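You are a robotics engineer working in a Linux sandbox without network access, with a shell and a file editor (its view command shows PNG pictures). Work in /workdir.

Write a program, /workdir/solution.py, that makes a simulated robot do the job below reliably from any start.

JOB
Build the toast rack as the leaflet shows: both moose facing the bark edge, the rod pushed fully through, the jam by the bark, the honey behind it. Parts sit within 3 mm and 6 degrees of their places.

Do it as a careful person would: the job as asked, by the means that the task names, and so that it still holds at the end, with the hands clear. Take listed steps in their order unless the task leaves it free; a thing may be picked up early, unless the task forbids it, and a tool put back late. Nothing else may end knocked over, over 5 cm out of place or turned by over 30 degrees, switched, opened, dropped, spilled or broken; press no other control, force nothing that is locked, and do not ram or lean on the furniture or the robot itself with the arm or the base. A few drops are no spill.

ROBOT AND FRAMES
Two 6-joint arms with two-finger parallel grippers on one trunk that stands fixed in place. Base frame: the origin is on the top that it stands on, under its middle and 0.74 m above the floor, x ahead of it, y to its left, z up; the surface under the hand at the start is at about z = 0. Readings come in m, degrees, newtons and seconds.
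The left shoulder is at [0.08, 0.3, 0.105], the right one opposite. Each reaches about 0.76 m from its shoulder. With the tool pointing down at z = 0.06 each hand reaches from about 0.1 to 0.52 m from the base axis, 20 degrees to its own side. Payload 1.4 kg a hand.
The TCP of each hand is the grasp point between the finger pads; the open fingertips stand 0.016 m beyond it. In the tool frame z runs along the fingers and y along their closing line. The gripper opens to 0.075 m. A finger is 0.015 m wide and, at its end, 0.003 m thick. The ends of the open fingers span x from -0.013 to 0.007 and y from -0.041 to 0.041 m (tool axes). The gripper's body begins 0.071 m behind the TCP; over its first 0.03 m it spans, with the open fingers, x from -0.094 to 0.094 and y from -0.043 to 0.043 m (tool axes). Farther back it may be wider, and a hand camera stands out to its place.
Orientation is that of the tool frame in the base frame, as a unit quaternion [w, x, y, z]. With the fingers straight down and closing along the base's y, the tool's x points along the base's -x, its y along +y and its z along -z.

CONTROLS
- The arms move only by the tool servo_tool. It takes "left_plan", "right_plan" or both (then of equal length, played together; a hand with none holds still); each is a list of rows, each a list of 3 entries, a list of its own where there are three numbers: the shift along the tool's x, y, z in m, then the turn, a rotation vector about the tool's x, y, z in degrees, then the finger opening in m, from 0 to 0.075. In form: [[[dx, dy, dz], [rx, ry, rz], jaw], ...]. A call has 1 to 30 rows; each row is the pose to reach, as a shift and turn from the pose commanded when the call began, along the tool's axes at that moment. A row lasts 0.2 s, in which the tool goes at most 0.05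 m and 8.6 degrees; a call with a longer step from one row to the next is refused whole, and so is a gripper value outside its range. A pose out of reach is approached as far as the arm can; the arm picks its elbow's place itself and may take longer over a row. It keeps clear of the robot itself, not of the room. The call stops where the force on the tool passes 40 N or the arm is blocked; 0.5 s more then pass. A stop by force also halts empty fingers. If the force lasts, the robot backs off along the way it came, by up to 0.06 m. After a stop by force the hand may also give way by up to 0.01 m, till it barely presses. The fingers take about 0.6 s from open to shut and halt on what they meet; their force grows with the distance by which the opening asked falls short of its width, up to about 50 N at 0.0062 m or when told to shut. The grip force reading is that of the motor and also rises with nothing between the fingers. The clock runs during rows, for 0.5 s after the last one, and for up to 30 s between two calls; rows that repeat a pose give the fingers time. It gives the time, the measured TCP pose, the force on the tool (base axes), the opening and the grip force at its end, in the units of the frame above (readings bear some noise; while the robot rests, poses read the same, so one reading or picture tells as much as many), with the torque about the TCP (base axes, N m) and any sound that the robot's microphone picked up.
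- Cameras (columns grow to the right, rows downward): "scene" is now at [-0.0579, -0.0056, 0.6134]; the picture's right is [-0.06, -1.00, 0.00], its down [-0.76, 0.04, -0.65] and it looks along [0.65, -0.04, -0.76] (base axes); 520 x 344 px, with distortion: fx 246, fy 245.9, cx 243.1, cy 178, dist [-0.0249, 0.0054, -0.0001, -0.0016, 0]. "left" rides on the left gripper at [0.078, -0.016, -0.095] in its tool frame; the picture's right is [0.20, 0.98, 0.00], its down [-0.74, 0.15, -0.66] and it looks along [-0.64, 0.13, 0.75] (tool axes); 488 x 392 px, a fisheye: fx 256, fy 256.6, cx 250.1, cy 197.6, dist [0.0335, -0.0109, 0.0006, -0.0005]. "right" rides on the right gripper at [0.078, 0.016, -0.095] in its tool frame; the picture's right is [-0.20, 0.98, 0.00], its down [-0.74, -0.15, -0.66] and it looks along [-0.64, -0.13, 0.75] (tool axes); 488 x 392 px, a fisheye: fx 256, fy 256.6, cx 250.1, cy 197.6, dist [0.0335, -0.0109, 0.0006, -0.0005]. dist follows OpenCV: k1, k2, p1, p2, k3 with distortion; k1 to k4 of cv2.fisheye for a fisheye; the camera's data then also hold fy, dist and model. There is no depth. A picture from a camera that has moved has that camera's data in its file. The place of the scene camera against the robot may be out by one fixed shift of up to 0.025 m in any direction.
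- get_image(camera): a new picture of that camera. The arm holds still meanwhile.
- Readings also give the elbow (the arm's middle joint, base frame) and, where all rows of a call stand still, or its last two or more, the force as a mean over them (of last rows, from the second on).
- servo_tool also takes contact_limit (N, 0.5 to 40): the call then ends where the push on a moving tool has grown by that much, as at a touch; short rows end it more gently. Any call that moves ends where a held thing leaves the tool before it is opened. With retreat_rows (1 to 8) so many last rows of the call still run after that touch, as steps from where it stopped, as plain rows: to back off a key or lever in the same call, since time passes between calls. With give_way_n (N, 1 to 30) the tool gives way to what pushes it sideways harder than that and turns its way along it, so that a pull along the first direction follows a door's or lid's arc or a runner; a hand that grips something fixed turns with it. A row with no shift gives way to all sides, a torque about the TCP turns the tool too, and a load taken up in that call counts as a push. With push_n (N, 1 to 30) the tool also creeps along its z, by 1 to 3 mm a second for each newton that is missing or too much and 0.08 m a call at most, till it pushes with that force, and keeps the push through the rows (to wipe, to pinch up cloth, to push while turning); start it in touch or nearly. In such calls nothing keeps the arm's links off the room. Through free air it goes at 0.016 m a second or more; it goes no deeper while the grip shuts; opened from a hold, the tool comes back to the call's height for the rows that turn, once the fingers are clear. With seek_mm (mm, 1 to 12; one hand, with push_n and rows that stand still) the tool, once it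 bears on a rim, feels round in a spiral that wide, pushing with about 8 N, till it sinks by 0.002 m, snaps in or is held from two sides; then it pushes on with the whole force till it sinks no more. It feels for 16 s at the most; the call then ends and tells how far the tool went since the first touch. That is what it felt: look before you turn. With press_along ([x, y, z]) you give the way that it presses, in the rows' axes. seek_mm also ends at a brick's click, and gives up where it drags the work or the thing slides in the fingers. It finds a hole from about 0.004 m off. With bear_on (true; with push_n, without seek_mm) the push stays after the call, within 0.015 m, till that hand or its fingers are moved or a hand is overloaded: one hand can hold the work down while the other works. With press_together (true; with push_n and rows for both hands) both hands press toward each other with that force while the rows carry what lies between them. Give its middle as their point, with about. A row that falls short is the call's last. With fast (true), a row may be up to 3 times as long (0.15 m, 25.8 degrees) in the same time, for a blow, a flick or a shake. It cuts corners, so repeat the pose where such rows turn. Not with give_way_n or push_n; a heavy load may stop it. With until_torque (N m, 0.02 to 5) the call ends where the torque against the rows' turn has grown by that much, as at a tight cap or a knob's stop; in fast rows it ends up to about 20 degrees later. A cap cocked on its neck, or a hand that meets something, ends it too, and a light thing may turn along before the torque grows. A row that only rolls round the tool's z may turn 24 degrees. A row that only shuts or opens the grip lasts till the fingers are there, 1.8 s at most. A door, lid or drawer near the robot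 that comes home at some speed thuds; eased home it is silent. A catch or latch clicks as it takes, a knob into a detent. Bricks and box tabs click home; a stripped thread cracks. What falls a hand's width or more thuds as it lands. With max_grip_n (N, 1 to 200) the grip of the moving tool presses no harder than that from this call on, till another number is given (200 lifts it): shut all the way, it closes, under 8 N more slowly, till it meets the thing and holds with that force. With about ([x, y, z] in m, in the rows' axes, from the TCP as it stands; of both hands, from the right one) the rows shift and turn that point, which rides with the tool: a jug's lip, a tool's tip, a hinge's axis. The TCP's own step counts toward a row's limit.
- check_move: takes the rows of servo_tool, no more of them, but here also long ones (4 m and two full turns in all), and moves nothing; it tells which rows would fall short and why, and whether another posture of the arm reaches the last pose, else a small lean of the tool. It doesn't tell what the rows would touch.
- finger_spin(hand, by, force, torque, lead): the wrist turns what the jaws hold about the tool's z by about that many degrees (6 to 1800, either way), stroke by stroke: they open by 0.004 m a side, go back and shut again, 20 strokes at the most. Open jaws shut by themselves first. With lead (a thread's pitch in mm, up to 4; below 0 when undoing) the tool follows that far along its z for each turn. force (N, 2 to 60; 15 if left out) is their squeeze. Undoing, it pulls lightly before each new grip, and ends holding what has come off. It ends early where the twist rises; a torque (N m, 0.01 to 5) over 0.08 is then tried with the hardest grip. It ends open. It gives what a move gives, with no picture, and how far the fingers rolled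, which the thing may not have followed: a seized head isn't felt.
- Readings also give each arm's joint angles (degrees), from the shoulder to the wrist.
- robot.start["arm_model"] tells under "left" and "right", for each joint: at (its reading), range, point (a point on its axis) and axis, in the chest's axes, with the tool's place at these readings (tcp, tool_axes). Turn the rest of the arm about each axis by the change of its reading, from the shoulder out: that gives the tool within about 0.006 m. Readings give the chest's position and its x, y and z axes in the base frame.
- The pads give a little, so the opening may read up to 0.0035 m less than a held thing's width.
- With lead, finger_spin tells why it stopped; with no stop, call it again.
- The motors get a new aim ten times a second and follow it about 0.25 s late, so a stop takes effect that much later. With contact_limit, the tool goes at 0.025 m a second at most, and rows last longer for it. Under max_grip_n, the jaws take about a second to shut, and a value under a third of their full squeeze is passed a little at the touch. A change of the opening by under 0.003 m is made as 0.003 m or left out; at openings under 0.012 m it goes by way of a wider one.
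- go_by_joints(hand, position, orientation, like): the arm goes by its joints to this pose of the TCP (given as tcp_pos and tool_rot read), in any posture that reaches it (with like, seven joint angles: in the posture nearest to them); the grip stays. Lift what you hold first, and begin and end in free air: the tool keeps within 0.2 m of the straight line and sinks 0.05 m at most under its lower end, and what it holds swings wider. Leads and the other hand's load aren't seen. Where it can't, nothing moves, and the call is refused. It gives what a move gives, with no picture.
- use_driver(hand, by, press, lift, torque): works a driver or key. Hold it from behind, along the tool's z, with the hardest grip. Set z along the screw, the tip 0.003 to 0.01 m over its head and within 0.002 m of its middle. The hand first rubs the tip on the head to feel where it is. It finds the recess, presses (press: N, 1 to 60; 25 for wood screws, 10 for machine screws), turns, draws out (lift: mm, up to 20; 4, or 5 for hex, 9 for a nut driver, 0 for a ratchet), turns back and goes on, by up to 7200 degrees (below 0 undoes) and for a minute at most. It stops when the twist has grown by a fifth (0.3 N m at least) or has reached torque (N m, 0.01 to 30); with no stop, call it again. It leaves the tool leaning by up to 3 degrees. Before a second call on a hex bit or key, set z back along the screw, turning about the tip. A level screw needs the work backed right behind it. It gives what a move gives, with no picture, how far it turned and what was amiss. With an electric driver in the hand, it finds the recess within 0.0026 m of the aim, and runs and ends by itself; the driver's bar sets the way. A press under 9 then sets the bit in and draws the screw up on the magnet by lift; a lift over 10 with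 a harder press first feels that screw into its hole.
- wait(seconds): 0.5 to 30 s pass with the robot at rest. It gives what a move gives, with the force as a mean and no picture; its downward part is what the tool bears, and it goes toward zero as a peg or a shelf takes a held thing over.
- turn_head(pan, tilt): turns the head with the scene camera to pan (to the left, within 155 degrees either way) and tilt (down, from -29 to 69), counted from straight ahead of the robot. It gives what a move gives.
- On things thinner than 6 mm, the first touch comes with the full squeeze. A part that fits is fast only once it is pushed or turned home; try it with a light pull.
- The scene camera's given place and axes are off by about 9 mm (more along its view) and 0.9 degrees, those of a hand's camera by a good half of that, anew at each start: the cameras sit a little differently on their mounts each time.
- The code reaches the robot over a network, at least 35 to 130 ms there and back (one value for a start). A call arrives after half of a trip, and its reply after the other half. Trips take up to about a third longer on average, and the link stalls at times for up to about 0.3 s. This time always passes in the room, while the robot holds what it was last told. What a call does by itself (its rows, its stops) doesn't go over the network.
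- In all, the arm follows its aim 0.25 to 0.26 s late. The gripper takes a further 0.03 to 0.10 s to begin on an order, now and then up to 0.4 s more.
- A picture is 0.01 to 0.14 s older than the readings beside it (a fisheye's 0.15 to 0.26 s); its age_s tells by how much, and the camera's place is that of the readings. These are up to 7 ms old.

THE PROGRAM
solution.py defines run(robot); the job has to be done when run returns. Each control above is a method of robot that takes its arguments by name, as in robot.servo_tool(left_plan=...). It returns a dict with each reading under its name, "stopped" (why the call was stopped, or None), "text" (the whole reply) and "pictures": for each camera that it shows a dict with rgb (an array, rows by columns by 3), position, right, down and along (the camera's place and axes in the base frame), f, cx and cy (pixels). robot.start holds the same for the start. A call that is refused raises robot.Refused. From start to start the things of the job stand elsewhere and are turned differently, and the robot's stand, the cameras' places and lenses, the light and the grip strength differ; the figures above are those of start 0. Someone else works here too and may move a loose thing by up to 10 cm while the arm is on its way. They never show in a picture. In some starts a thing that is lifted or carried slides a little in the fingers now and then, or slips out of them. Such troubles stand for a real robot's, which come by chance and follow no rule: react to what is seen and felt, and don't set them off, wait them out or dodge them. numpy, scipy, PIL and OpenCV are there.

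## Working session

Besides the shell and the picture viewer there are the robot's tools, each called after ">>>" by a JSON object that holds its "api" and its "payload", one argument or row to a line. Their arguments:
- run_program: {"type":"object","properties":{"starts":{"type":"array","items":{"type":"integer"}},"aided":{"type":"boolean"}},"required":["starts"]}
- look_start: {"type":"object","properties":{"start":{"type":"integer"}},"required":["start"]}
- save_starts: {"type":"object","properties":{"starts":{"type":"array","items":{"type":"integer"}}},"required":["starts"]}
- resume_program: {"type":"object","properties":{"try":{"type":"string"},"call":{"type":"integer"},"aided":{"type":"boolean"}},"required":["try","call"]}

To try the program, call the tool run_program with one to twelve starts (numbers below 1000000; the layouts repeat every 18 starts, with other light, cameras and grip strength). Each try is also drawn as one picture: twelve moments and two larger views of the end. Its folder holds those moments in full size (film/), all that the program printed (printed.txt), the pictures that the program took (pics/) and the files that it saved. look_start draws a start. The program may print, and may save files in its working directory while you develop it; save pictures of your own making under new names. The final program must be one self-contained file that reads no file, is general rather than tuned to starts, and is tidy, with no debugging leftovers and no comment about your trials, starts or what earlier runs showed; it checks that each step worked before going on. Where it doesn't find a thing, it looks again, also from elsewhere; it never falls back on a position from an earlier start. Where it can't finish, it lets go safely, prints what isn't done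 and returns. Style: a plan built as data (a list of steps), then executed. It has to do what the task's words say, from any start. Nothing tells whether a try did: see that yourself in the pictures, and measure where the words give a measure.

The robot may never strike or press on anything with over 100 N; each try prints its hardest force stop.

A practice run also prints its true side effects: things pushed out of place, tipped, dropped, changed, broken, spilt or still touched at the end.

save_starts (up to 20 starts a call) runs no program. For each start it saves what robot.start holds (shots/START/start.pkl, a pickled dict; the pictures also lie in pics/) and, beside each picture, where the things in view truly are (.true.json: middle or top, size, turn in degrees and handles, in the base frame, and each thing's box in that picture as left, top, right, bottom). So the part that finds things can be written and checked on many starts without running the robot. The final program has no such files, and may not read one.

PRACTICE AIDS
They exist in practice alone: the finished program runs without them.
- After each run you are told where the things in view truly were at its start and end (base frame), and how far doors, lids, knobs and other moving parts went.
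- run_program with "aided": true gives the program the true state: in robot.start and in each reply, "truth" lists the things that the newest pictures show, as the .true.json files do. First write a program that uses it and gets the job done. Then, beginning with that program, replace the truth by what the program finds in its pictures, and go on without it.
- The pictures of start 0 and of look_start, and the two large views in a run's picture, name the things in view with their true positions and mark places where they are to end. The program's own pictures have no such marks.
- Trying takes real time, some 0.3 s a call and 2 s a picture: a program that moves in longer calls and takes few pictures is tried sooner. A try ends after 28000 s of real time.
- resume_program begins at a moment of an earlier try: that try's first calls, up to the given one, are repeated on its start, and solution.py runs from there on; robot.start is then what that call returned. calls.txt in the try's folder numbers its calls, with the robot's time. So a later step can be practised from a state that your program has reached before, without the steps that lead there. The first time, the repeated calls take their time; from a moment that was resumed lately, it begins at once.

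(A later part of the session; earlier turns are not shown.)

```bash
cd /workdir; cat src/i_grips.py src/f_move.py
```

```text
# ---------------------------------------------------------------- choosing grips

# Tool poses in a thing's frame, how well each is liked, the thing's width between the fingers, their opening as they come,
# and how far they may sink onto what is below.
Grips = namedtuple("Grips", "poses likes width gap sink", defaults=(0.0,))

# The turns that leave a thing as it looks, the grips that set it into its place, and others that can pick it up.
Kind = namedtuple("Kind", "turns usual spare")


def edge_grips(x, z, across, width, liking):
    """Grips across two edges of a panel that lies or leans, with the fingertips just past its far face."""
    face, side, lean = combinations((90, -90), (0, 180), range(-45, 61, 10))
    tips = turn("y", lean) @ shift(1, 0, -14)
    tips = shift(z=THICKNESS / 2 + 1.5 - apply(tips, FINGER)[..., 2].max(1)) @ tips
    poses = shift(x, 0, z) @ turn("x", face) @ turn("z", across * np.sign(face) + side) @ tips
    return Grips(poses, liking * (1 - np.abs(lean - 15) / 80) * (1 - z / 150), width, min(width + 16, OPEN - 2), 5.5)


def opposed_edges(shape):
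    """Lines across a panel at whose ends the pads bear squarely: middle, direction, length, and how safe the hold is."""
    rim, lines = along(shape.polygon, 1.0)[0], []
    for angle in range(0, 180, 10):
        axes = turn("z", angle)[:2, :2]
        u, v = (rim @ axes).T
        for offset in np.arange(v.min() + 5, v.max() - 5, 2.0):
            core, pad = u[np.abs(v - offset) < 2.5], u[np.abs(v - offset) < 9]
            slant = max(pad.max() - core.max(), core.min() - pad.min())
            middle = axes @ ((pad.max() + pad.min()) / 2, offset)
            if slant < 2.5 and np.ptp(pad) < 62:
                inward = np.clip(-shape.section.distance(*middle) / 4, 0.05, 1)
                lines.append((*middle, angle - 90, np.ptp(pad), inward * (1 - slant / 4 - abs(np.sin(np.radians(2 * angle))) / 4)))
    kept = []
    for line in sorted(lines, key=lambda line: -line[4]):
        if all(norm(np.subtract(line, other)[:3] / (9, 9, 15)) > 1 for other in kept):
            kept.append(line)
    return kept


def panel_kind(shape):
    top = shape.corners[:, 2].max()
    if shape is MOOSE:
        turns, sides, spots = [0], (0, 180), [(0, 49), (-18, 56), (-22, 67)]
    else:
        turns, sides, spots = [0, 180], (0,), [(0, z) for z in np.arange(46, top - 7, 6)]
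    x, z, side, tilt = combinations(spots, sides, range(-20, 75, 5))
    poses = shift(x, 0, z) @ turn("z", side) @ turn("y", -tilt) @ DOWN
    usual = Grips(poses, 1 - np.abs(tilt - 25) / 250 - (z + np.abs(x)) / 400, THICKNESS, 32.0)
    x, z, side, tilt = combinations(range(-33, 34, 11), (-6, 7, 16, *range(49 if shape is MOOSE else 29, 100, 10)), sides, range(0, 360, 20))
    poses = shift(x, 0, z) @ turn("z", side) @ turn("y", -tilt) @ DOWN @ shift(z=-8)
    inside, behind = shape.section.distance(*apply(poses, [(0, 0, 8), (0, 0, -16)]).T[::2])
    keep = (inside < -4.5) & (behind > 0)
    faces = Grips(poses[keep], 1 - z[keep] / 150, THICKNESS, 32.0)
    edges = [edge_grips(*line) for line in opposed_edges(shape)]
    return Kind(turn("z", turns), usual, [faces, faces._replace(likes=faces.likes / 2, gap=18.0), *edges])


def rod_grips(spots, leans, *sizes):
    z, depth, side, lean = combinations(spots, (0, 180), leans)
    poses = shift(z=z) @ turn("y", 90 - lean) @ turn("z", side) @ shift(z=depth - 16)
    return Grips(poses, 1 - np.abs(lean - 15) / 200 - np.abs(depth - 10) / 15 - np.abs(z - 70) / 200 * (z > 0), *sizes)


def jar_grips(heights, tilts, gap, liking=1.0):
    height, tilt = combinations(heights, tilts)
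    likes = 1 - np.abs((tilt + 90) % 180 - 90) / 200 - np.abs(height) / 100
    return Grips(shift(z=height) @ turn("y", tilt) @ DOWN, likes * liking, 42.6, gap)


AROUND = turn("z", np.arange(0, 360, 10.0))
KINDS = {shape: panel_kind(shape) for shape in (MOOSE, SMALL_FIR, MEDIUM_FIR, TALL_FIR)}
KINDS[ROD] = Kind(AROUND, rod_grips([(-11, 10), (-11, 5)], range(0, 45, 5), 18.0, 44.0),
                  [rod_grips([(z, 4) for z in (45, 75, 105, 135)], range(-30, 31, 15), 7.6, gap, 4.0) for gap in (30.0, 20.0, 15.0)])
END_GRIPS = Grips(turn("x", 90) @ turn("z", [0, 180]) @ shift(z=-6), np.full(2, 0.2), JAR_HEIGHT, 66.0)
KINDS |= {jar: Kind(AROUND, jar_grips((20, 12, 4), range(-60, 61, 15), 68.6),
                    [jar_grips((-18, -10), range(105, 256, 15), 68.6), jar_grips((-14, 0, 14), range(0, 360, 15), 54.0, 0.3), END_GRIPS])
          for jar in JARS.values()}


def best_of(merits):
    return np.unravel_index(merits.argmax(), merits.shape)


class Planner(Handler):
    """Finds grips that take a thing to its goal: at once, by way of a free seat, or from hand to hand."""

    def rate(self, name, poses, grips, gap):
        """The margins at all of a thing's poses, for each hand, each turn of the thing that looks the same, and each grip."""
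        turns = KINDS[PARTS[name]].turns
        around = (turns[:, None] @ grips.poses).reshape(-1, 4, 4)
        margins = [np.min([self.margins(hand, name, pose, around, gap, grips.sink) for pose in poses], 0) for hand in HANDS]
        return np.reshape(margins, (len(HANDS), len(turns), -1))

    def free_seats(self, name):
        """Where a thing can wait for another grip: a panel in an empty seat, a jar on the table between the arms."""
        shape, but = PARTS[name], [*self.held.values(), name]
        if name in JARS:
            seats = [Place(None, shift(x, y, JAR_HEIGHT / 2)) for x in (150, 200) for y in (-40, 20, 80)]
            return [seat for seat in seats if self.belief.distance(apply(shift(z=9) @ seat.local, shape.cloud), but).min() > 8]
        seats = [Place(board, seat @ turn("z", flip)) for board in PACKING for seat in SEATS for flip in (0, 180)[:1 + (shape is MOOSE)]]
        return [seat for seat in seats if self.belief.distance(apply(self.pose_at(seat), shape.cloud), [*PACKING, *self.held.values()]).min() > 5]

    def prospects(self, name, goals, taking):
        """The places to go to first, and for each of them, each hand, turn and usual grip, how well that leads to the goals."""
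        usual = KINDS[PARTS[name]].usual
        places, worth = goals[:1], [self.rate(name, [*map(self.pose_at, goals)], usual, leaving_gap(usual.width))]
        if (taking * worth[0].max(1)).max() < 0.3 and name != "rod":
            places += self.free_seats(name)
            seats = [self.rate(name, [self.pose_at(seat)], usual, usual.gap) for seat in places[1:]]
            for _ in range(2):
                onward = np.max(worth, (0, 2))
                worth[1:] = [0.3 * margins * (margins.max(1) * onward).max() for margins in seats]
        return places, np.array(worth) * usual.likes

    def usual_grip(self, name, choice, places, worth):
        """The usual grip of a choice of hand, turn and number, with the best place for it."""
        (hand, first, number), (turns, usual, _) = choice, KINDS[PARTS[name]]
        which, last = best_of(worth[:, hand, :, number])
        place = Place(places[which].parent, places[which].local @ turns[last] @ inv(turns[first]))
        return Grip(HANDS[hand], turns[first] @ usual.poses[number], usual.width, usual.gap, place)

    def choose_grip(self, name, goals):
        """The best grip to pick a thing up with, and its merit; one without a place is only good for passing the thing on."""
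        (turns, usual, spare), here = KINDS[PARTS[name]], [self.belief.pose(name)]
        taking = self.rate(name, here, usual, usual.gap)
        places, worth = self.prospects(name, goals, taking.max(1))
        merits = taking * worth.max((0, 2))[:, None]
        best = merits.max(), self.usual_grip(name, best_of(merits), places, worth)
        if best[0] < 0.02:
            onward = 0.01 + 0.02 * worth.max((0, 2, 3))[::-1, None, None]
            for grips in (usual, *spare):
                merits = self.rate(name, here, grips, grips.gap) * grips.likes * onward
                hand, first, number = best_of(merits)
                grip = Grip(HANDS[hand], turns[first] @ grips.poses[number], grips.width, grips.gap)
                best = max(best, (merits.max(), grip), key=lambda entry: entry[0])
        return best

    def choose_handover(self, name, goals):
        """A pose for the hand that holds a thing and a grip for the other, a usual one if there is room for it; or None."""
        turns, usual, spare = KINDS[PARTS[name]]
        taker = 1 - HANDS.index(self.holder(name))
        places, worth = self.prospects(name, goals, np.eye(2)[taker, :, None])
        for grips, merits in ((usual, worth[:, taker].max((0, 1))), (spare[0], spare[0].likes), (usual, usual.likes)):
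            around = (turns[:, None] @ grips.poses).reshape(-1, 4, 4)
            found = self.meeting(name, around, np.tile(merits, len(turns)), grips.width, grips.gap)
            if found:
                grip = Grip(HANDS[taker], around[found[1]], grips.width, grips.gap)
                if merits is not grips.likes:
                    grip = self.usual_grip(name, (taker, *divmod(found[1], len(merits))), places, worth)
                return found[0], grip
        return None

    def meeting(self, name, grips, merits, width, gap):
        """A pose for the hand that holds a thing at which the other reaches one of the grips, and that grip's number."""
        giver, local = self.holder(name), self.belief.things[name].local
        taker = other_hand(giver)
        mine, theirs = hand_balls(giver, leaving_gap(self.gap[giver]))[::2], hand_balls(taker, gap)[::2]
        own = (PARTS[name].distance(apply(grips, theirs[:, :3])) - theirs[:, 3]).min(1)
        theirs = np.r_[theirs, hand_balls(taker, width)[1::2]]
        apart = np.array([gap_between(mine, np.c_[apply(local @ grip, theirs[:, :3]), theirs[:, 3]]) for grip in grips])
        merits = merits * np.clip((apart - 15) / 15, 0, 1) * (own > 2)
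        if merits.max() <= 0:
            return None
        poses = frame(Rotation.random(30000, self.rng).as_matrix(), self.rng.uniform((220, -200, 150), (420, 200, 330), (30000, 3)))
        poses = poses[self.leeway(giver, self.arms[giver].joints(poses @ inv(local))) > 8].repeat(20, 0)
        numbers = self.rng.choice(len(grips), len(poses), p=merits ** 2 / (merits ** 2).sum())
        tools = {giver: poses @ inv(local), taker: poses @ grips[numbers]}
        ends = {hand: [self.arms[hand].joints(tools[hand] @ shift(z=-back)) for back in (0, 50)] for hand in HANDS}
        leeway = np.min([self.leeway(hand, joints) for hand in HANDS for joints in ends[hand]], 0)
        scores = np.minimum(leeway, 20) / 20 * merits[numbers] / merits.max() - poses[:, 2, 3] / 1000
        for k in [k for k in np.argsort(-scores)[:300] if leeway[k] > 6]:
            giving, taking = (np.array([joints[k] for joints in ends[hand]]) for hand in (giver, taker))
            if self.clearance(giver, giving).min() > 20 and self.clearance(taker, taking, gap, [name], giving[:1]).min() > 5:
                return tools[giver][k], numbers[k]
        return None

    def fetch(self, name, goals, grip=None):
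        """Gets a thing into a hand with a grip that suits its goals, and gives that grip."""
        for hand in HANDS:
            if self.held[hand] not in (None, name):
                self.put_down(hand)
                self.find_parts()
        for _ in range(8):
            hand = self.holder(name)
            if not hand:
                merit, grip = (1, grip) if grip else self.choose_grip(name, goals)
                note("take", name, merit, grip.hand, grip.pose[:3, 3], grip.pose[:3, 2], grip.width, grip.place and grip.place.parent)
                if merit <= 0:
                    self.lose(name)
                    raise Trouble(f"no grip picks the {name} up")
                self.take(name, grip)
            elif not self.grip.place:
                if self.misgrips:
                    self.check_hold(hand)
                handover = self.choose_handover(name, goals)
                note("pass", handover and (handover[0][:3, 3], handover[1].pose[:3, 3], handover[1].pose[:3, 2], handover[1].place and handover[1].place.parent))
                if handover:
                    self.hand_over(name, *handover)
                else:
                    self.put_down(hand)
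            elif self.grip.place.parent in PACKING:
                self.insert(hand, self.grip.place)
            elif not self.grip.place.parent:
                self.put_down(hand, self.grip.place)
            else:
                return self.grip
            self.find_parts()
            grip = None
        raise Trouble(f"the {name} did not come into a fitting grip")

# ---------------------------------------------------------------- moving

def hand_balls(hand, gap):
    """Centres and radii of balls that stand for a hand; the fingers are points on their surface."""
    elbow, knee, tip, pad, heel, far = FINGER
    lines = [[FINGER_ROOT[1], elbow, knee, tip, (-9, 2.6, 15), (-26, 7.4, -12), (-50, 24.5, -53), FINGER_ROOT[3]],
             [FINGER_ROOT[0], (7, 1, -12), pad, heel, far, FINGER_ROOT[2]],
             [(-1, 2.6, 15), (-4, 7.4, -12), (-12, 24.5, -53)], [(-15, 7.4, -12), (-31, 24.5, -53)]]
    finger = np.concatenate([[tip, pad, heel]] + [along(line, 7.0, closed=False)[0] for line in lines]) + (0, gap / 2, 0)
    balls = [(*point * (1, side, 1), 0) for point in finger for side in (1, -1)]
    balls += [(x, y, -85, 19) for x in (-7, -31, -55, -79) for y in (-36, -12, 12, 36)]
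    balls += [(-44, 0, z, 32) for z in (-120, -145, -170)]
    side = 1 if hand == "right" else -1
    balls += [(96, 19 * side, -116, 25)] + [(x, 0.15 * (x + 44) * side, -127, 9) for x in (0, 20, 40, 60)]
    return np.array(balls)


def arm_balls(arm, joints):
    """Balls for the forearm and wrist, and balls for the upper arm and its foot."""
    links = arm.links(joints)
    foot, shoulder, elbow, wrist, knuckle = (link[..., :3, 3] for link in links[:5])

    def chain(a, b, count, radius):
        centres = np.moveaxis(np.linspace(a, b, count), 0, -2)
        return np.concatenate([centres, np.full(centres.shape[:-1] + (1,), radius)], -1)
    return (np.concatenate([chain(elbow, wrist, 8, 38), chain(wrist, knuckle, 3, 42)], -2),
            np.concatenate([chain(foot, shoulder, 4, 48), chain(shoulder, elbow, 8, 38)], -2))


def other_hand(hand):
    return HANDS[1 - HANDS.index(hand)]


def coarse(balls):
    """All true balls and the fingertips, but only some of the other points."""
    radii = balls[..., 3].reshape(-1, balls.shape[-2])[0]
    return balls[..., (radii > 0) | (np.arange(len(radii)) % 9 == 0) | (np.arange(len(radii)) < 2), :]


def gap_between(balls, others):
    lengths = norm(balls[..., :, None, :3] - others[..., None, :, :3], axis=-1)
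    return (lengths - balls[..., :, None, 3] - others[..., None, :, 3]).min((-1, -2))


class Motion:
    """Moves the hands to true poses, around what is believed to stand on the table."""

    HEAD_POST = np.array([(0, 0, 10, 70)] + [(-20 - z / 15, 0, z, 45) for z in range(0, 600, 40)])

    def __init__(self, robot):
        self.robot = robot
        self.arms = {hand: Arm(robot.start, hand) for hand in HANDS}
        self.belief = Belief(self.arms)
        self.asked = {hand: OPEN for hand in HANDS}
        self.held = {hand: None for hand in HANDS}
        self.parked = {hand: False for hand in HANDS}
        self.gap, self.mount, self.last_seen, self.stroke = {}, {}, {}, []
        self.missing, self.fence = {"block", *PACKING, *JARS}, None
        self.rng = np.random.default_rng(0)
        self.read(robot.start)
        for hand in HANDS:
            self.mount[hand] = inv(self.arms[hand].pose(self.belief.joints[hand])) @ camera_pose(robot.start["pictures"][hand])
            self.belief.put(hand + " camera", hand, self.mount[hand], spread((3.5, 3.5, 6), 0.4))

    @property
    def floor(self):
        """The height that the hands stay above while the places of some things are not known."""
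        heights = [170 if name not in PARTS else PARTS[name].corners[:, 2].max() + 50 if PARTS[name] in LINE_UP else 90 for name in self.missing]
        return max(heights, default=0.0)

    def lose(self, name):
        self.missing.add(name)
        self.last_seen[name] = self.belief.middle(name)
        self.belief.forget(name)

    def read(self, reply):
        self.reply, self.joints, self.moved = reply, {}, True
        for hand in HANDS:
            pose = frame(Rotation.from_quat(np.roll(reply[hand + "_tool_rot"], -1)).as_matrix(),
                         np.array(reply[hand + "_tcp_pos"]) * 1000)
            self.joints[hand], self.gap[hand] = self.arms[hand].joints(pose), reply[hand + "_finger_gap"] * 1000
        self.present()
        for hand, name in self.held.items():
            if name and self.gap[hand] < 2.5:
                self.held[hand] = None
                if self.belief.things[name].parent == hand:
                    self.lose(name)
                raise Trouble(f"the {name} slipped out of the {hand} hand")

    def present(self):
        """Brings the belief back to the newest readings."""
        for hand in HANDS:
            self.belief.note_joints(hand, self.joints[hand])

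    def picture(self, hand):
        data = self.robot.get_image(camera=hand)["pictures"][hand]
        self.joints[hand] = self.arms[hand].joints(camera_pose(data) @ inv(self.mount[hand]))
        self.present()
        return Picture(data, hand, self.joints, self.gap)

    def leeway(self, hand, joints):
        """Degrees that the motors have left at true joint angles."""
        return self.arms[hand].leeway(joints - self.belief.joint_error(hand, joints))

    def short_of_fence(self, points):
        """How far points are inside a fence that leans back like the leaflet, comes nearer where other work stands, and runs along the wall."""
        if self.fence is None:
            return np.inf
        x = self.fence[0] - np.clip(self.fence[1] - points[..., 1] - 340, 0, 120)
        return np.minimum((x + points[..., 2] * 0.6 - points[..., 0]) * 0.85, self.fence[1] + 600 - points[..., 1])

    def distances(self, hand, joints, gap=None, but=(), stances=None, floor=0.0, berth=10.0):
        """How far arm, hand and load are at each of the joint angles: from things, floor, fence, the other arm's stances, and itself."""
        arm, held, other = self.arms[hand], self.held[hand], other_hand(hand)
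        local = hand_balls(hand, self.gap[hand] if gap is None else gap)
        if held and held not in but:
            load = self.belief.things[held]
            local = np.r_[local, np.insert(apply(load.local, load.shape.cloud), 3, 0, 1)]
        centres = apply(arm.pose(joints), local[:, :3])
        tool = np.concatenate([centres, np.broadcast_to(local[:, 3:], centres.shape[:-1] + (1,))], -1)
        fore, upper = arm_balls(arm, joints)
        balls = np.concatenate([tool, fore], -2)
        heights = balls[..., 2] - balls[..., 3]
        room = heights.copy()
        for _, shape, back in self.belief.solids(but=[held, *but]):
            points = apply(back, balls[..., :3])
            near = (np.abs(points - shape.middle) - np.ptp(shape.corners, axis=0) / 2).max(-1) < balls[..., 3] + 30
            room[near] = np.minimum(room[near], shape.distance(points[near]) - balls[near, 3])
        fixed = np.r_[self.HEAD_POST, [(*self.arms[other].base[:2], z, 60) for z in (35, 95)]]
        theirs = coarse(hand_balls(other, self.gap[other]))
        for stance in [self.belief.true_joints(other), *self.stroke] if stances is None else stances:
            placed = np.c_[apply(self.arms[other].pose(stance), theirs[:, :3]), theirs[:, 3]]
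            fixed = np.concatenate([placed, *arm_balls(self.arms[other], stance), fixed])
        return np.minimum([room.min(-1), heights.min(-1) - floor, (self.short_of_fence(balls) - balls[..., 3]).min(-1),
                           gap_between(coarse(balls), fixed) - berth, gap_between(coarse(tool), upper) - 5], 30.0)

    def clearance(self, *arguments, **options):
        return self.distances(*arguments, **options).min(0)

    def travelled(self, hand, joints):
        """Millimetres that the hand sweeps from each of the joint angles to the next."""
        return norm(np.diff(apply(self.arms[hand].pose(joints), [(0, 0, 60), (100, 0, -120), (-90, 0, -90)]), axis=0), axis=-1).max(-1)

    def route(self, hand, goal, berth):
        """Joint angles from here to the goal that keep clear of everything, and the berth more of the other arm; or None."""
        arm, ends = self.arms[hand], np.array([self.belief.true_joints(hand), goal])
        places, rooms = arm.pose(ends)[:, :3, 3], self.distances(hand, ends, floor=self.floor, berth=berth)

        def clear(joints):
            away = norm(arm.pose(joints)[:, None, :3, 3] - places, axis=-1)
            needed = np.minimum((rooms[:, None] + 0.25 * away).min(-1), 16) - 1.5
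            return (self.distances(hand, joints, floor=self.floor, berth=berth) >= needed).all(0)

        def leg(a, b):
            return np.linspace(a, b, int(self.travelled(hand, np.linspace(a, b, 5)).sum() / 9) + 2)

        if clear(leg(*ends)).all():
            return leg(*ends)
        for width in (1.0, 1.5, 2.0):
            nodes = [ends[0] + (ends[1] - ends[0]) * self.rng.random((150, 1))
                     + width * self.rng.normal((0, -10, -3, -12, 0, 0), (8, 9, 10, 14, 12, 15), (150, 6))]
            for pose in arm.pose(ends):
                sideways = self.rng.normal(0, 45, (50, 3)) + (0, 0, 45)
                sideways -= np.outer(sideways @ pose[:3, 1], pose[:3, 1])
                nodes.append(arm.joints(frame(origin=sideways) @ pose @ turn("y", self.rng.normal(0, 10 * width, 50))))
            nodes = np.concatenate(nodes)
            nodes = nodes[self.leeway(hand, nodes) > 2]
            nodes = np.r_[ends, nodes[clear(nodes)]]
            costs = norm((nodes[:, None] - nodes) * (1.5, 1.5, 1.2, 0.8, 0.6, 0.4), axis=-1) ** 1.3 + 25
            legs = {}
            while len(legs) < 120:
                _, before = dijkstra(costs, indices=1, return_predecessors=True)
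                order = [0]
                while order[-1] > 1 or len(order) == 1:
                    order.append(before[order[-1]])
                if order[-1] < 0:
                    break
                for pair in zip(order, order[1:]):
                    if pair not in legs:
                        legs[pair] = leg(*nodes[list(pair)])
                        if not clear(legs[pair]).all():
                            costs[pair] = costs[pair[::-1]] = np.inf
                            break
                else:
                    return np.concatenate([ends[:1]] + [legs[pair][1:] for pair in zip(order, order[1:])])
        return None

    def follow(self, hand, joints, **options):
        """Plays true joint angles, one to a row; tells whether all of them were played."""
        arm, self.parked[hand] = self.arms[hand], False
        read = joints - self.belief.joint_error(hand, joints - self.belief.joint_error(hand, joints))
        poses, last = arm.pose(read), arm.pose(self.joints[hand])
        for first in range(0, len(poses), 30):
            twists = to_twist(inv(last) @ poses[first:first + 30])
            rows = [[list(twist[:3] / 1000), list(np.degrees(twist[3:])), self.asked[hand] / 1000] for twist in twists]
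            self.read(self.robot.servo_tool(**{hand + "_plan": rows}, **options))
            last = poses[first:first + 30][-1]
            if self.reply["stopped"] or any("out of reach" in key for key in self.reply):
                return False
        return True

    def paced(self, hand, joints, speeds):
        """Spreads rows along a path for the given speeds in millimetres a second, easing in and out."""
        lengths = self.travelled(hand, joints)
        turns = np.degrees(norm(to_twist(inv(self.arms[hand].pose(joints[:-1])) @ self.arms[hand].pose(joints[1:]))[:, 3:], axis=1))
        clock = np.r_[0, np.cumsum(np.maximum(lengths / (0.2 * speeds), turns / 7) + 1e-6)]
        count = int(clock[-1]) + 1
        ticks = np.r_[0.4, np.arange(1, count), count - 0.3, count] * clock[-1] / count
        return np.stack([np.interp(ticks, clock, column) for column in joints.T], -1)

    def slide(self, hand, *goals, speed=60.0, **options):
        """Goes straight from pose to pose; tells whether it got there without a stop."""
        arm, poses = self.arms[hand], [self.belief.pose(hand)]
        for goal in goals:
            start, twist = poses[-1], to_twist(inv(poses[-1]) @ goal)
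            poses += list(start @ from_twist(np.linspace(0, 1, int(norm(twist / spread(8, 4))) + 2)[1:, None] * twist))
        joints = arm.joints(np.array(poses))
        if self.leeway(hand, joints[-1]) < -10:
            raise NoWay(f"the {hand} arm cannot reach that far")
        played = self.follow(hand, self.paced(hand, joints, speed), **options)
        if not played and not self.reply["stopped"] and norm((self.belief.pose(hand) - poses[-1])[:3, 3]) > 12:
            raise NoWay(f"the {hand} arm fell short")
        return played

    def travel(self, hand, goal, gap=None):
        """Goes to a pose by a clear route, slowly where things are near; the fingers narrow before it or widen after it."""
        target = self.arms[hand].joints(goal)
        if gap is not None and gap < self.asked[hand]:
            self.set_gap(hand, gap)
        for berth in (60, 20, 90) if self.leeway(hand, target) > 0 else ():
            joints = self.route(hand, target, berth)
            if joints is None:
                continue
            speeds = np.clip(self.clearance(hand, joints[1:]) * 7, 50, 150 if self.held[hand] else 210)
            if self.follow(hand, self.paced(hand, joints, speeds)):
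                if gap is not None and gap > self.asked[hand]:
                    self.set_gap(hand, gap)
                return
            if self.reply["stopped"]:
                raise Trouble(f"the {hand} hand met something on its way")
        raise NoWay(f"the {hand} hand found no clear way")

    def seek(self, hand, way, width):
        """Presses along a direction and feels round until what is held sinks in."""
        still = [[[0, 0, 0], [0, 0, 0], self.asked[hand] / 1000]] * 2
        press_along = list(way @ self.belief.pose(hand)[:3, :3])
        self.read(self.robot.servo_tool(**{hand + "_plan": still}, push_n=6, seek_mm=width, press_along=press_along))

    def set_gap(self, hand, gap, **options):
        self.asked[hand] = gap
        self.read(self.robot.servo_tool(**{hand + "_plan": [[[0, 0, 0], [0, 0, 0], gap / 1000]] * 2}, **options))
```

```bash
cd /workdir; ls runs | tail -30; ls runs/042_start205 | head -20; cat runs/042_start205/printed.txt; sed -n 255,300p runs/042_start205/calls.txt | cut -c1-200; wc -l runs/042_start205/calls.txt; cat build.sh; head -50 x0.py x5.py x6.py | cut -c1-220
```

```text
039_start122
039_start123
039_start124
039_start125
039_start126
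039_start127
040_start118
040_start121
041_start130
041_start136
041_start139
041_start143
041_start145
041_start154
041_start157
041_start172
041_start175
041_start193
042_start200
042_start201
042_start202
042_start203
042_start204
042_start205
042_start206
042_start207
042_start208
042_start209
042_start210
042_start211
calls.txt
film
film.png
pics
printed.txt
solution.py
Setback at 'set a medium fir into slot 5': the first medium fir slipped out of the right hand
Setback at 'set a medium fir into slot 5': the first medium fir was not found
Setback at 'set a medium fir into slot 5': the first medium fir was not found
Setback at 'set a medium fir into slot 5': the first medium fir was not found
Setback at 'set a medium fir into slot 5': the first medium fir was not found
Setback at 'set a medium fir into slot 5': the first medium fir was not found
Setback at 'set a medium fir into slot 5': the first medium fir was not found
Not done: set a medium fir into slot 5; set the tall fir into slot 4; set a moose into slot 7, facing the bark; thread the rod through the panels; push the rod home; set the jam into the well by the bark; set the honey into the well behind it; look the rack over; take the hands away
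255 397.6 s servo_tool
256 398.7 s wait
257 398.8 s get_image
258 400.6 s servo_tool
259 401.7 s wait
260 401.8 s get_image
261 403.1 s servo_tool
262 404.2 s wait
263 404.3 s get_image
264 405.6 s servo_tool
265 406.6 s wait
266 406.7 s get_image
267 408.6 s servo_tool
268 410.2 s servo_tool
269 411.8 s servo_tool
270 413.4 s servo_tool
271 414.7 s servo_tool
272 416.0 s servo_tool
273 419.6 s servo_tool
274 422.5 s servo_tool
275 423.6 s wait
276 423.7 s get_image
277 428.6 s servo_tool
278 429.7 s wait
279 429.8 s get_image
280 435.8 s servo_tool
281 436.9 s wait
282 437.0 s get_image
283 442.9 s servo_tool
284 444.0 s wait
285 444.1 s get_image
286 446.5 s servo_tool
287 447.6 s wait
288 447.7 s get_image
289 453.1 s servo_tool
290 454.2 s wait
291 454.3 s get_image
292 459.5 s servo_tool
293 460.6 s wait
294 460.7 s get_image
295 467.5 s servo_tool
296 469.0 s servo_tool
297 470.1 s wait
298 470.2 s get_image
299 472.9 s servo_tool
300 474.0 s wait
938 runs/042_start205/calls.txt
#!/bin/bash
# usage: build.sh [dev [xN.py [checkpoint]]|final]   -> lib.py (all modules) and solution.py
cd /workdir
cat src/[a-y]_*.py > lib.py
if [ "$1" = dev ]; then cat lib.py src/z_dev.py $2 > solution.py
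  if [ -n "$3" ]; then python -c "
import base64,zlib,sys;print('import base64 as _b\n_CP=_z.decompress(_b.b64decode(%r))'%base64.b64encode(zlib.compress(open('$3','rb').read())))" >> solution.py; fi
elif [ "$1" = final ]; then grep -v '^ *note(' lib.py > solution.py; fi
==> x0.py <==


==> x5.py <==
_car=Handler.carrying; _BAD=[1]
def _carrying(j,hand,pose):
    t=_car(j,hand,pose)
    return shift(7,0,0)@t if _BAD and j.held[hand]=='rod' else t
Handler.carrying=_carrying
_rec2=Builder.recover
def _recover2(j,t): _BAD.clear(); _rec2(j,t)
Builder.recover=_recover2
_sl=Motion.slide
def _slide(j,hand,*g,**o):
    if _BAD and j.held[hand]=='rod' and 'contact_limit' in o: o['contact_limit']=35
    return _sl(j,hand,*g,**o)
Motion.slide=_slide
_rd=Builder.rod_depth
Builder.rod_depth=lambda j:_rd(j)+(12 if _BAD and j.holder('rod') else 0)
_cf=Finder.confirm; _N=[]
def _confirm(j,name):
    if _BAD and j.holder('rod') and len(_N)<2: _N.append(1); return True
    return _cf(j,name)
Finder.confirm=_confirm
SETBACKS=5

==> x6.py <==
def experiment(robot):
    j=Builder(robot); j.missing=set()
    for h in HANDS: j.rise(h)
    j.stand_by('left'); j.travel('right',shift(260,-60,150)@turn('z',50)@DOWN); j.rest()
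    here=j.arms['right'].pose(j.joints['right']); out=[]
    for y in (-190,-110,-30,50,130,200):
      for z in (20,70,130):
        for yaw in (0,90,-90):
            az=lambda x:np.degrees(np.arctan2(y+300,x-80))
            P=np.array([shift(x,y,z)@turn('z',az(150)+yaw)@turn('y',-10*(y>100)*(yaw==0))@DOWN for x in np.r_[260,250-8*np.arange(29)]])
            T=to_twist(inv(here)@P); r=robot.check_move(right_plan=[[list(t[:3]/1000),list(np.degrees(t[3:])),.05] for t in T])
            out.append((y,z,yaw,P,r['text']))
    _pk.dump((out,j.joints,j.gap),open('map.pkl','wb')); _print(out[7][4][:700])
```

```bash
cd /workdir; ls runs/042_start205/pics | grep png | sed -n 60,90p; sed -n 235,255p runs/042_start205/calls.txt; ls shots | head -50
```

```text
232_right.png
236_right.png
241_right.png
244_right.png
247_right.png
251_right.png
257_right.png
260_left.png
264_left.png
268_right.png
271_right.png
277_right.png
281_left.png
287_right.png
290_right.png
295_right.png
298_right.png
301_right.png
305_right.png
315_left.png
319_left.png
322_left.png
325_left.png
328_left.png
332_left.png
335_left.png
339_left.png
342_left.png
346_left.png
349_left.png
353_right.png
235 358.0 s get_image
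236 360.7 s servo_tool
237 362.1 s servo_tool
238 364.8 s servo_tool
239 365.9 s wait
240 366.0 s get_image
241 370.2 s servo_tool
242 373.3 s servo_tool
243 374.4 s wait
244 374.4 s get_image
245 377.7 s servo_tool
246 382.3 s servo_tool
247 383.5 s servo_tool
248 384.6 s wait
249 384.7 s get_image
250 388.1 s servo_tool
251 389.3 s wait
252 389.4 s get_image
253 390.8 s servo_tool
254 392.8 s servo_tool
255 397.6 s servo_tool
0
1
10
11
12
13
14
15
16
17
2
3
4
5
55
6
7
8
9
```

```bash
cd /workdir; cat src/d_belief.py src/c_see.py
```

```text
# ---------------------------------------------------------------- what is believed

class Thing:
    """A frame that rides on a parent, with the rows of its twist in the filter."""

    def __init__(self, parent, local, shape, rows):
        self.parent, self.local, self.shape, self.rows = parent, local, shape, rows


class Belief:
    """Kalman filter over the places of all things and the errors of both arms."""

    ERROR = np.array([[1.5, 1.5, 1.5, 2.0, 2.0, 2.5], [0.3, 0.3, 0.3, 0.5, 0.5, 0.5], [0.01, 0.6, 0.6, 0.6, 0.6, 0.01],
                      [0.15, 0.15, 0.15, 0.2, 0.2, 0.3]])

    def __init__(self, arms):
        self.arms, self.things, self.cov = arms, {}, np.zeros((0, 0))
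        self.errors = {hand: np.zeros_like(self.ERROR) for hand in arms}
        self.rows = {hand: self.grow(self.ERROR.ravel()) for hand in arms}
        self.joints = {}

    def copy(self):
        twin = copy(self)
        twin.cov, twin.joints = self.cov.copy(), dict(self.joints)
        twin.errors = {hand: errors.copy() for hand, errors in self.errors.items()}
        twin.things = {name: copy(thing) for name, thing in self.things.items()}
        return twin

    def adopt(self, twin):
        vars(self).update(vars(twin))

    def grow(self, sigma):
        size = len(self.cov)
        self.cov = np.pad(self.cov, (0, len(sigma)))
        self.cov[size:, size:] = np.diag(sigma ** 2)
        return slice(size, len(self.cov))

    def put(self, name, parent, local, sigma, shape=None, about=np.eye(4)):
        """Enters a thing, or forgets where it was and enters it anew."""
        if name not in self.things:
            self.things[name] = Thing(parent, local, shape, self.grow(sigma))
        thing = self.things[name]
        thing.parent, thing.local = parent, local
        self.cov[thing.rows], self.cov[:, thing.rows] = 0, 0
        self.loosen(name, sigma, about)

    def forget(self, name):
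        for child in self.children(name):
            self.forget(child)
        self.things.pop(name, None)

    def loosen(self, name, sigma, about=np.eye(4)):
        """Adds doubt about a thing, given in the axes of a pose in its frame."""
        rows, root = self.things[name].rows, adjoint(about) * sigma
        self.cov[rows, rows] += root @ root.T

    def note_joints(self, hand, joints):
        """Takes new joint readings; the play that was seen in the joints fades as they move."""
        travel = np.abs(joints - self.joints.get(hand, joints))
        kept = np.exp(-travel.mean() / 30 - travel / 40 - 0.08 * np.minimum(travel / 0.3, 1))
        rows = np.arange(len(self.cov))[self.rows[hand]][-6:]
        self.errors[hand][-1] *= kept
        self.cov[rows] *= kept[:, None]
        self.cov[:, rows] *= kept
        self.cov[rows, rows] += (1 - kept ** 2) * self.ERROR[-1] ** 2
        self.joints[hand] = joints

    def joint_error(self, hand, joints):
        return (self.arms[hand].error_terms(joints) * self.errors[hand][:-1]).sum(-2) + self.errors[hand][-1]

    def true_joints(self, hand):
        return self.joints[hand] + self.joint_error(hand, self.joints[hand])

    def locate(self, name):
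        """The pose of a frame, and its twist in base axes for each row of the filter."""
        if name is None:
            return np.eye(4), np.zeros((6, len(self.cov)))
        if name in self.arms:
            arm, joints = self.arms[name], self.true_joints(name)
            terms = np.r_[arm.error_terms(self.joints[name]), np.ones((1, 6))]
            slopes = np.zeros((6, len(self.cov)))
            slopes[:, self.rows[name]] = (arm.jacobian(joints)[:, None] * terms).reshape(6, -1)
            return arm.pose(joints), slopes
        thing = self.things[name]
        pose, slopes = self.locate(thing.parent)
        pose = pose @ thing.local
        slopes[:, thing.rows] += adjoint(pose)
        return pose, slopes

    def pose(self, name):
        if name in self.things:
            return self.pose(self.things[name].parent) @ self.things[name].local
        return self.arms[name].pose(self.true_joints(name)) if name else np.eye(4)

    def middle(self, name):
        return apply(self.pose(name), [self.things[name].shape.middle])[0]

    def children(self, name):
        return [child for child, thing in self.things.items() if thing.parent == name]

    def relative(self, name, other):
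        """The pose of a frame in another, and its twist in its own axes for each row of the filter."""
        (pose, slopes), (base, base_slopes) = self.locate(name), self.locate(other)
        return inv(base) @ pose, adjoint(inv(pose)) @ (slopes - base_slopes)

    def correct(self, slopes, cov, twist, information):
        """Takes in a fit: the twist found under the prior cov, and the information that it adds."""
        gain = self.cov @ slopes.T
        change = gain @ np.linalg.solve(cov, twist)
        self.cov = self.cov - gain @ np.linalg.solve(np.eye(6) + information @ cov, information) @ gain.T
        self.cov = (self.cov + self.cov.T) / 2
        for hand, rows in self.rows.items():
            self.errors[hand] += change[rows].reshape(self.ERROR.shape)
        for thing in self.things.values():
            thing.local = thing.local @ from_twist(change[thing.rows])

    def solids(self, but=()):
        """Names, shapes and inverse poses of the things that take up room."""
        return [(name, thing.shape, inv(self.pose(name))) for name, thing in self.things.items()
                if isinstance(thing.shape, Solid) and name not in but]

    def distance(self, points, but=()):
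        """How far points are from the nearest thing or the table."""
        return np.min([points[..., 2], *(shape.distance(apply(back, points)) for _, shape, back in self.solids(but))], 0)

    def camera(self, picture):
        """Goes back to the moment of a picture and gives the pose of its camera."""
        for hand, joints in picture.joints.items():
            self.note_joints(hand, joints)
        camera = self.pose(picture.hand + " camera")
        picture.mask_hands({hand: inv(camera) @ self.pose(hand) for hand in self.arms})
        return camera

    def sight(self, eye, rays, tones, but=()):
        """For each ray: how far it goes before it meets a thing, and whether any thing on it has one of the tones."""
        depths, alike = np.full(len(rays), 2000.0), np.zeros(len(rays), bool)
        for _, shape, back in self.solids(but):
            start, ways = apply(back, [eye])[0], rays @ back[:3, :3].T
            nearest = ways @ (shape.middle - start)
            near = np.flatnonzero(norm(start + ways * nearest[:, None] - shape.middle, axis=1) < shape.radius + 3)
            steps = nearest[near, None] + np.arange(-shape.radius, shape.radius, 4.0)
            hits = (steps > 0) & (shape.distance(start + ways[near, None] * steps[..., None]) < (0 if PALE in shape.tones else 2))
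            depths[near] = np.minimum(depths[near], np.where(hits, steps, 2000).min(1))
            alike[near] |= hits.any(1) & bool(shape.tones & tones - {PALE})
        return depths, alike

    def unhidden(self, name, eye):
        """A filter for a thing's outline: drops what lies behind other things or before things of its own tone."""
        def visible(outline, twist):
            ways = apply(self.pose(name) @ from_twist(twist), outline.points) - eye
            depths, alike = self.sight(eye, unit(ways), self.things[name].shape.tones, but=[name])
            return subset(outline, (depths > norm(ways, axis=1) + 1) & ~alike)
        return visible

    def observe(self, picture, name, least=0.5, guess=None):
        """Fits a thing, or the hand's own fingers, and gives the share of the outline found, or 0 if it is not believed."""
        camera = self.camera(picture)
        pose, slopes = self.relative(name, picture.hand + " camera")
        cov = slopes @ self.cov @ slopes.T + np.diag(spread(0.1, 0.05) ** 2)
        if name in self.arms:
            fit = fit_outline(picture, Fingers(picture.gaps[name]), pose, cov, lambda outline, _: outline)
        else:
            fit = fit_outline(picture, self.things[name].shape, pose, cov, self.unhidden(name, camera[:3, 3]),
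                              None if guess is None else inv(camera) @ guess)
        if fit.count < 15 or fit.share < least or fit.twist @ np.linalg.solve(cov, fit.twist) > 50:
            return 0.0
        self.correct(slopes, cov, fit.twist, fit.information)
        return fit.share


# ---------------------------------------------------------------- pictures

def camera_pose(data):
    axes = Rotation.from_matrix(np.array([data["right"], data["down"], data["along"]]).T)
    return frame(axes.as_matrix(), np.array(data["position"]) * 1000)


def sample(image, pixels):
    """Bilinear values of an image at any array of pixels."""
    flat = pixels.reshape(-1, 2).astype(np.float32)
    grid = np.concatenate([flat, np.zeros((-len(flat) % 512, 2), np.float32)]).reshape(-1, 512, 2)
    values = cv2.remap(image, grid, None, cv2.INTER_LINEAR, borderMode=cv2.BORDER_REPLICATE)
    return values.reshape((-1,) + image.shape[2:])[:len(flat)].reshape(pixels.shape[:-1] + image.shape[2:])


class Picture:
    """One picture of a hand's fisheye camera, with the joint angles and openings of both hands at its time."""

    def __init__(self, data, hand, joints, gaps):
        self.hand, self.joints, self.gaps = hand, dict(joints), dict(gaps)
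        self.focal, self.centre = np.array([data["f"], data["fy"]]), np.array([data["cx"], data["cy"]])
        self.bending = np.r_[data["dist"][::-1], 1]
        self.rgb = cv2.GaussianBlur(data["rgb"].astype(np.float32), (0, 0), 0.6)
        self.logs = np.log(self.rgb + 6)
        rows, columns = np.indices(self.rgb.shape[:2])
        self.lens = (np.hypot(columns - self.centre[0], rows - self.centre[1]) < self.focal[0] * 1.03).astype(np.uint8)
        self.lens[:4] = self.lens[-4:] = self.lens[:, :4] = self.lens[:, -4:] = 0
        self.clear = self.lens

    def project(self, points):
        radius = np.hypot(points[..., 0], points[..., 1]) + 1e-9
        angle = np.arctan2(radius, points[..., 2])
        scale = angle * np.polyval(self.bending, np.minimum(angle, 1.4) ** 2) / radius
        return points[..., :2] * scale[..., None] * self.focal + self.centre

    def rays(self, pixels):
        plane = (pixels - self.centre) / self.focal
        radius = norm(plane, axis=-1, keepdims=True)
        angle = radius
        for _ in range(4):
            angle = radius / np.polyval(self.bending, angle ** 2)
        return np.concatenate([unit(plane) * np.sin(angle), np.cos(angle)], -1)

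    def mask_hands(self, tools):
        """Marks what the hands hide; tools holds their poses in the camera's frame."""
        hidden = np.zeros_like(self.lens)
        for hand, tool in tools.items():
            for corners in hand_parts(self.gaps[hand])[:-2 if hand == self.hand else None]:
                points = apply(tool, corners)
                if points[:, 2].max() > 5:
                    flat = (points[:, :2] / np.maximum(points[:, 2:], 5)).astype(np.float32)
                    rim = along(points[cv2.convexHull(flat, returnPoints=False)[:, 0]], 3.0)[0]
                    cv2.fillPoly(hidden, [np.round(self.project(rim)).astype(np.int32)], 1)
        self.clear = self.lens * (1 - cv2.dilate(hidden, np.ones((7, 7), np.uint8)))

    @staticmethod
    def within(mask, pixels):
        u, v = np.moveaxis(np.round(pixels).astype(int), -1, 0)
        return mask[np.clip(v, 0, mask.shape[0] - 1), np.clip(u, 0, mask.shape[1] - 1)] > 0

    def tone(self, tones, pixels, blur=0.0):
        """How strong tones are at the pixels; the last axis but one runs with tones."""
        logs = cv2.GaussianBlur(self.logs, (0, 0), blur) if blur else self.logs
        return np.einsum("...nc,nc->...n", sample(logs, pixels), TONES[tones])

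    def trace(self, outline, pose):
        """Pixels of an outline and its outward normals there; pose is the thing's in the camera's frame."""
        pixels, ahead, beside = (self.project(apply(pose, outline.points + step))
                                 for step in (0, outline.directions * 0.1, outline.outward * 0.1))
        normals = unit(ahead - pixels)[:, ::-1] * (-1, 1)
        return pixels, normals * np.sign(((beside - pixels) * normals).sum(1))[:, None]

    def outline(self, shape, pose):
        """The evenly spaced part of a shape's outline that neither the hand nor the shape itself hides."""
        eye = inv(pose)[:3, 3]
        outline = shape.outline(eye)
        pixels, normals = self.trace(outline, pose)
        keep = self.within(self.lens if isinstance(shape, Fingers) else self.clear, pixels)
        if keep.any() and not shape.convex:
            cover = np.zeros(np.multiply(self.lens.shape, 2), np.uint8)
            corners = np.round(self.project(apply(pose, shape.corners)) * 16).astype(np.int32)
            for number in np.flatnonzero(shape.front(eye)):
                cv2.fillPoly(cover, [corners[shape.faces[number]]], 1, shift=3)
            for depth, covered in ((-1.2, True), (1.2, False), (2.5, False)):
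                keep &= self.within(cover, (pixels + normals * depth) * 2) == covered
        cells = np.c_[np.round(pixels / 3), np.round(normals)][keep]
        return subset(outline, np.flatnonzero(keep)[np.unique(cells, axis=0, return_index=True)[1]])

    def edges(self, pixels, normals, tones, reach):
        """For each pixel: how far out along its normal the edge lies, less the bleed of its bright side, and whether there is one."""
        steps = np.arange(-reach - 3.5, reach + 3.6, 0.5)
        lines = pixels + normals * steps[:, None, None] + normals[:, ::-1] * (-1, 1) * np.array([-1, 0, 1])[:, None, None, None]
        colour, tone = sample(self.rgb, lines).mean(0)[3:-3], self.tone(tones, lines).mean(0)
        slope = norm(colour[5:-1] - colour[1:-5], axis=-1)
        before, here, after = slope[:-2], slope[1:-1], slope[2:]
        drop, steps = np.maximum(tone[4:-10] - tone[10:-4], (tone[:-14] - tone[14:]) / 2), steps[7:-7]
        merit = (here >= before) * (here > after) * (drop > 0.25) * np.sqrt(here) * np.minimum(drop, 1)
        best = np.argmax(merit * np.exp(-(steps[:, None] / reach) ** 2), 0), np.arange(len(pixels))
        refined = 0.25 * (before - after)[best] / np.minimum((before - 2 * here + after)[best], -1e-6)
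        inner, outer = ((side[best].mean(-1) + 1) ** 2.2 for side in (colour[1:-7], colour[7:-1]))
        bleed = 0.45 * (outer - inner) / (outer + inner)
        return steps[best[0]] + np.clip(refined, -0.25, 0.25) + bleed, merit[best] > 0

    def sensitivity(self, outline, pose, normals):
        """Pixels that each outline point moves along its normal for a twist of the thing."""
        steps = spread(0.01, 0.005)
        moved = self.project(apply(pose @ from_twist(np.diag(steps)), outline.points))
        return (((moved - self.project(apply(pose, outline.points))) * normals).sum(-1) / steps[:, None]).T


Fit = namedtuple("Fit", "twist information count share")


def fit_outline(picture, shape, pose, cov, visible, guess=None):
    """Fits a shape whose pose in the camera's frame is known within cov, a covariance of its twist."""
    rng = np.random.default_rng(0)
    twist, scatter, prior = np.zeros(6), cov * 2, inv(cov)
    if guess is not None:
        twist, scatter = to_twist(inv(pose) @ guess), inv(prior / 2 + np.diag(spread(4, 3) ** -2))
    for _ in range(7):
        now = pose @ from_twist(twist)
        outline = visible(picture.outline(shape, now), twist)
        if len(outline.points) < 12:
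            return Fit(twist, None, 0, 0.0)
        pixels, normals = picture.trace(outline, now)
        slopes = picture.sensitivity(outline, now, normals)
        doubt = np.sqrt(np.einsum("ni,ij,nj->n", slopes, scatter, slopes).mean())
        if doubt < 1.2:
            break
        few = rng.permutation(len(pixels))[:120]
        trials = twist + rng.normal(size=(900, 6)) @ np.linalg.cholesky(scatter).T
        moved = picture.project(apply(pose @ from_twist(trials), outline.points[few]))
        width = np.clip(doubt * 0.35, 1.5, 5)
        inner, outer = picture.tone(outline.tones[few], np.array([moved - normals[few] * width, moved + normals[few] * width]), width * 0.4)
        scores = np.clip(inner - outer, -0.5, 1).mean(1) - 0.004 * np.einsum("ni,ij,nj->n", trials, prior, trials)
        best = np.argsort(-scores)[:25]
        twist = trials[best[:6]].mean(0)
        scatter = np.cov(trials[best].T) + scatter * 0.05
    # The shiny rod looks thicker or thinner by what is behind it, so its outline may swell all round with this variance.
    shine = 0.6 ** 2 * (shape is ROD)
    for reach in (3.5, 2.5, 2.0, 2.0):
        now = pose @ from_twist(twist)
        pixels, normals = picture.trace(outline, now)
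        slopes = picture.sensitivity(outline, now, normals)
        offsets, found = picture.edges(pixels, normals, outline.tones, reach)
        step, swell = np.zeros(6), 0.0
        for _ in range(4):
            misses = offsets - slopes @ step - swell
            weights = found / (1 + (misses / (reach * 0.25)) ** 2) / (0.35 ** 2 * (1 + found.sum() / 25))
            pooled = weights * shine / (weights.sum() * shine + 1)
            weighted = (slopes - pooled @ slopes).T * weights
            information = weighted @ slopes
            step = np.linalg.solve(information + prior, weighted @ offsets - prior @ twist)
            swell = pooled @ (offsets - slopes @ step)
        twist = twist + step
    good = found & (np.abs(misses) < 0.9)
    return Fit(twist, information, int(good.sum()), good.mean())
```

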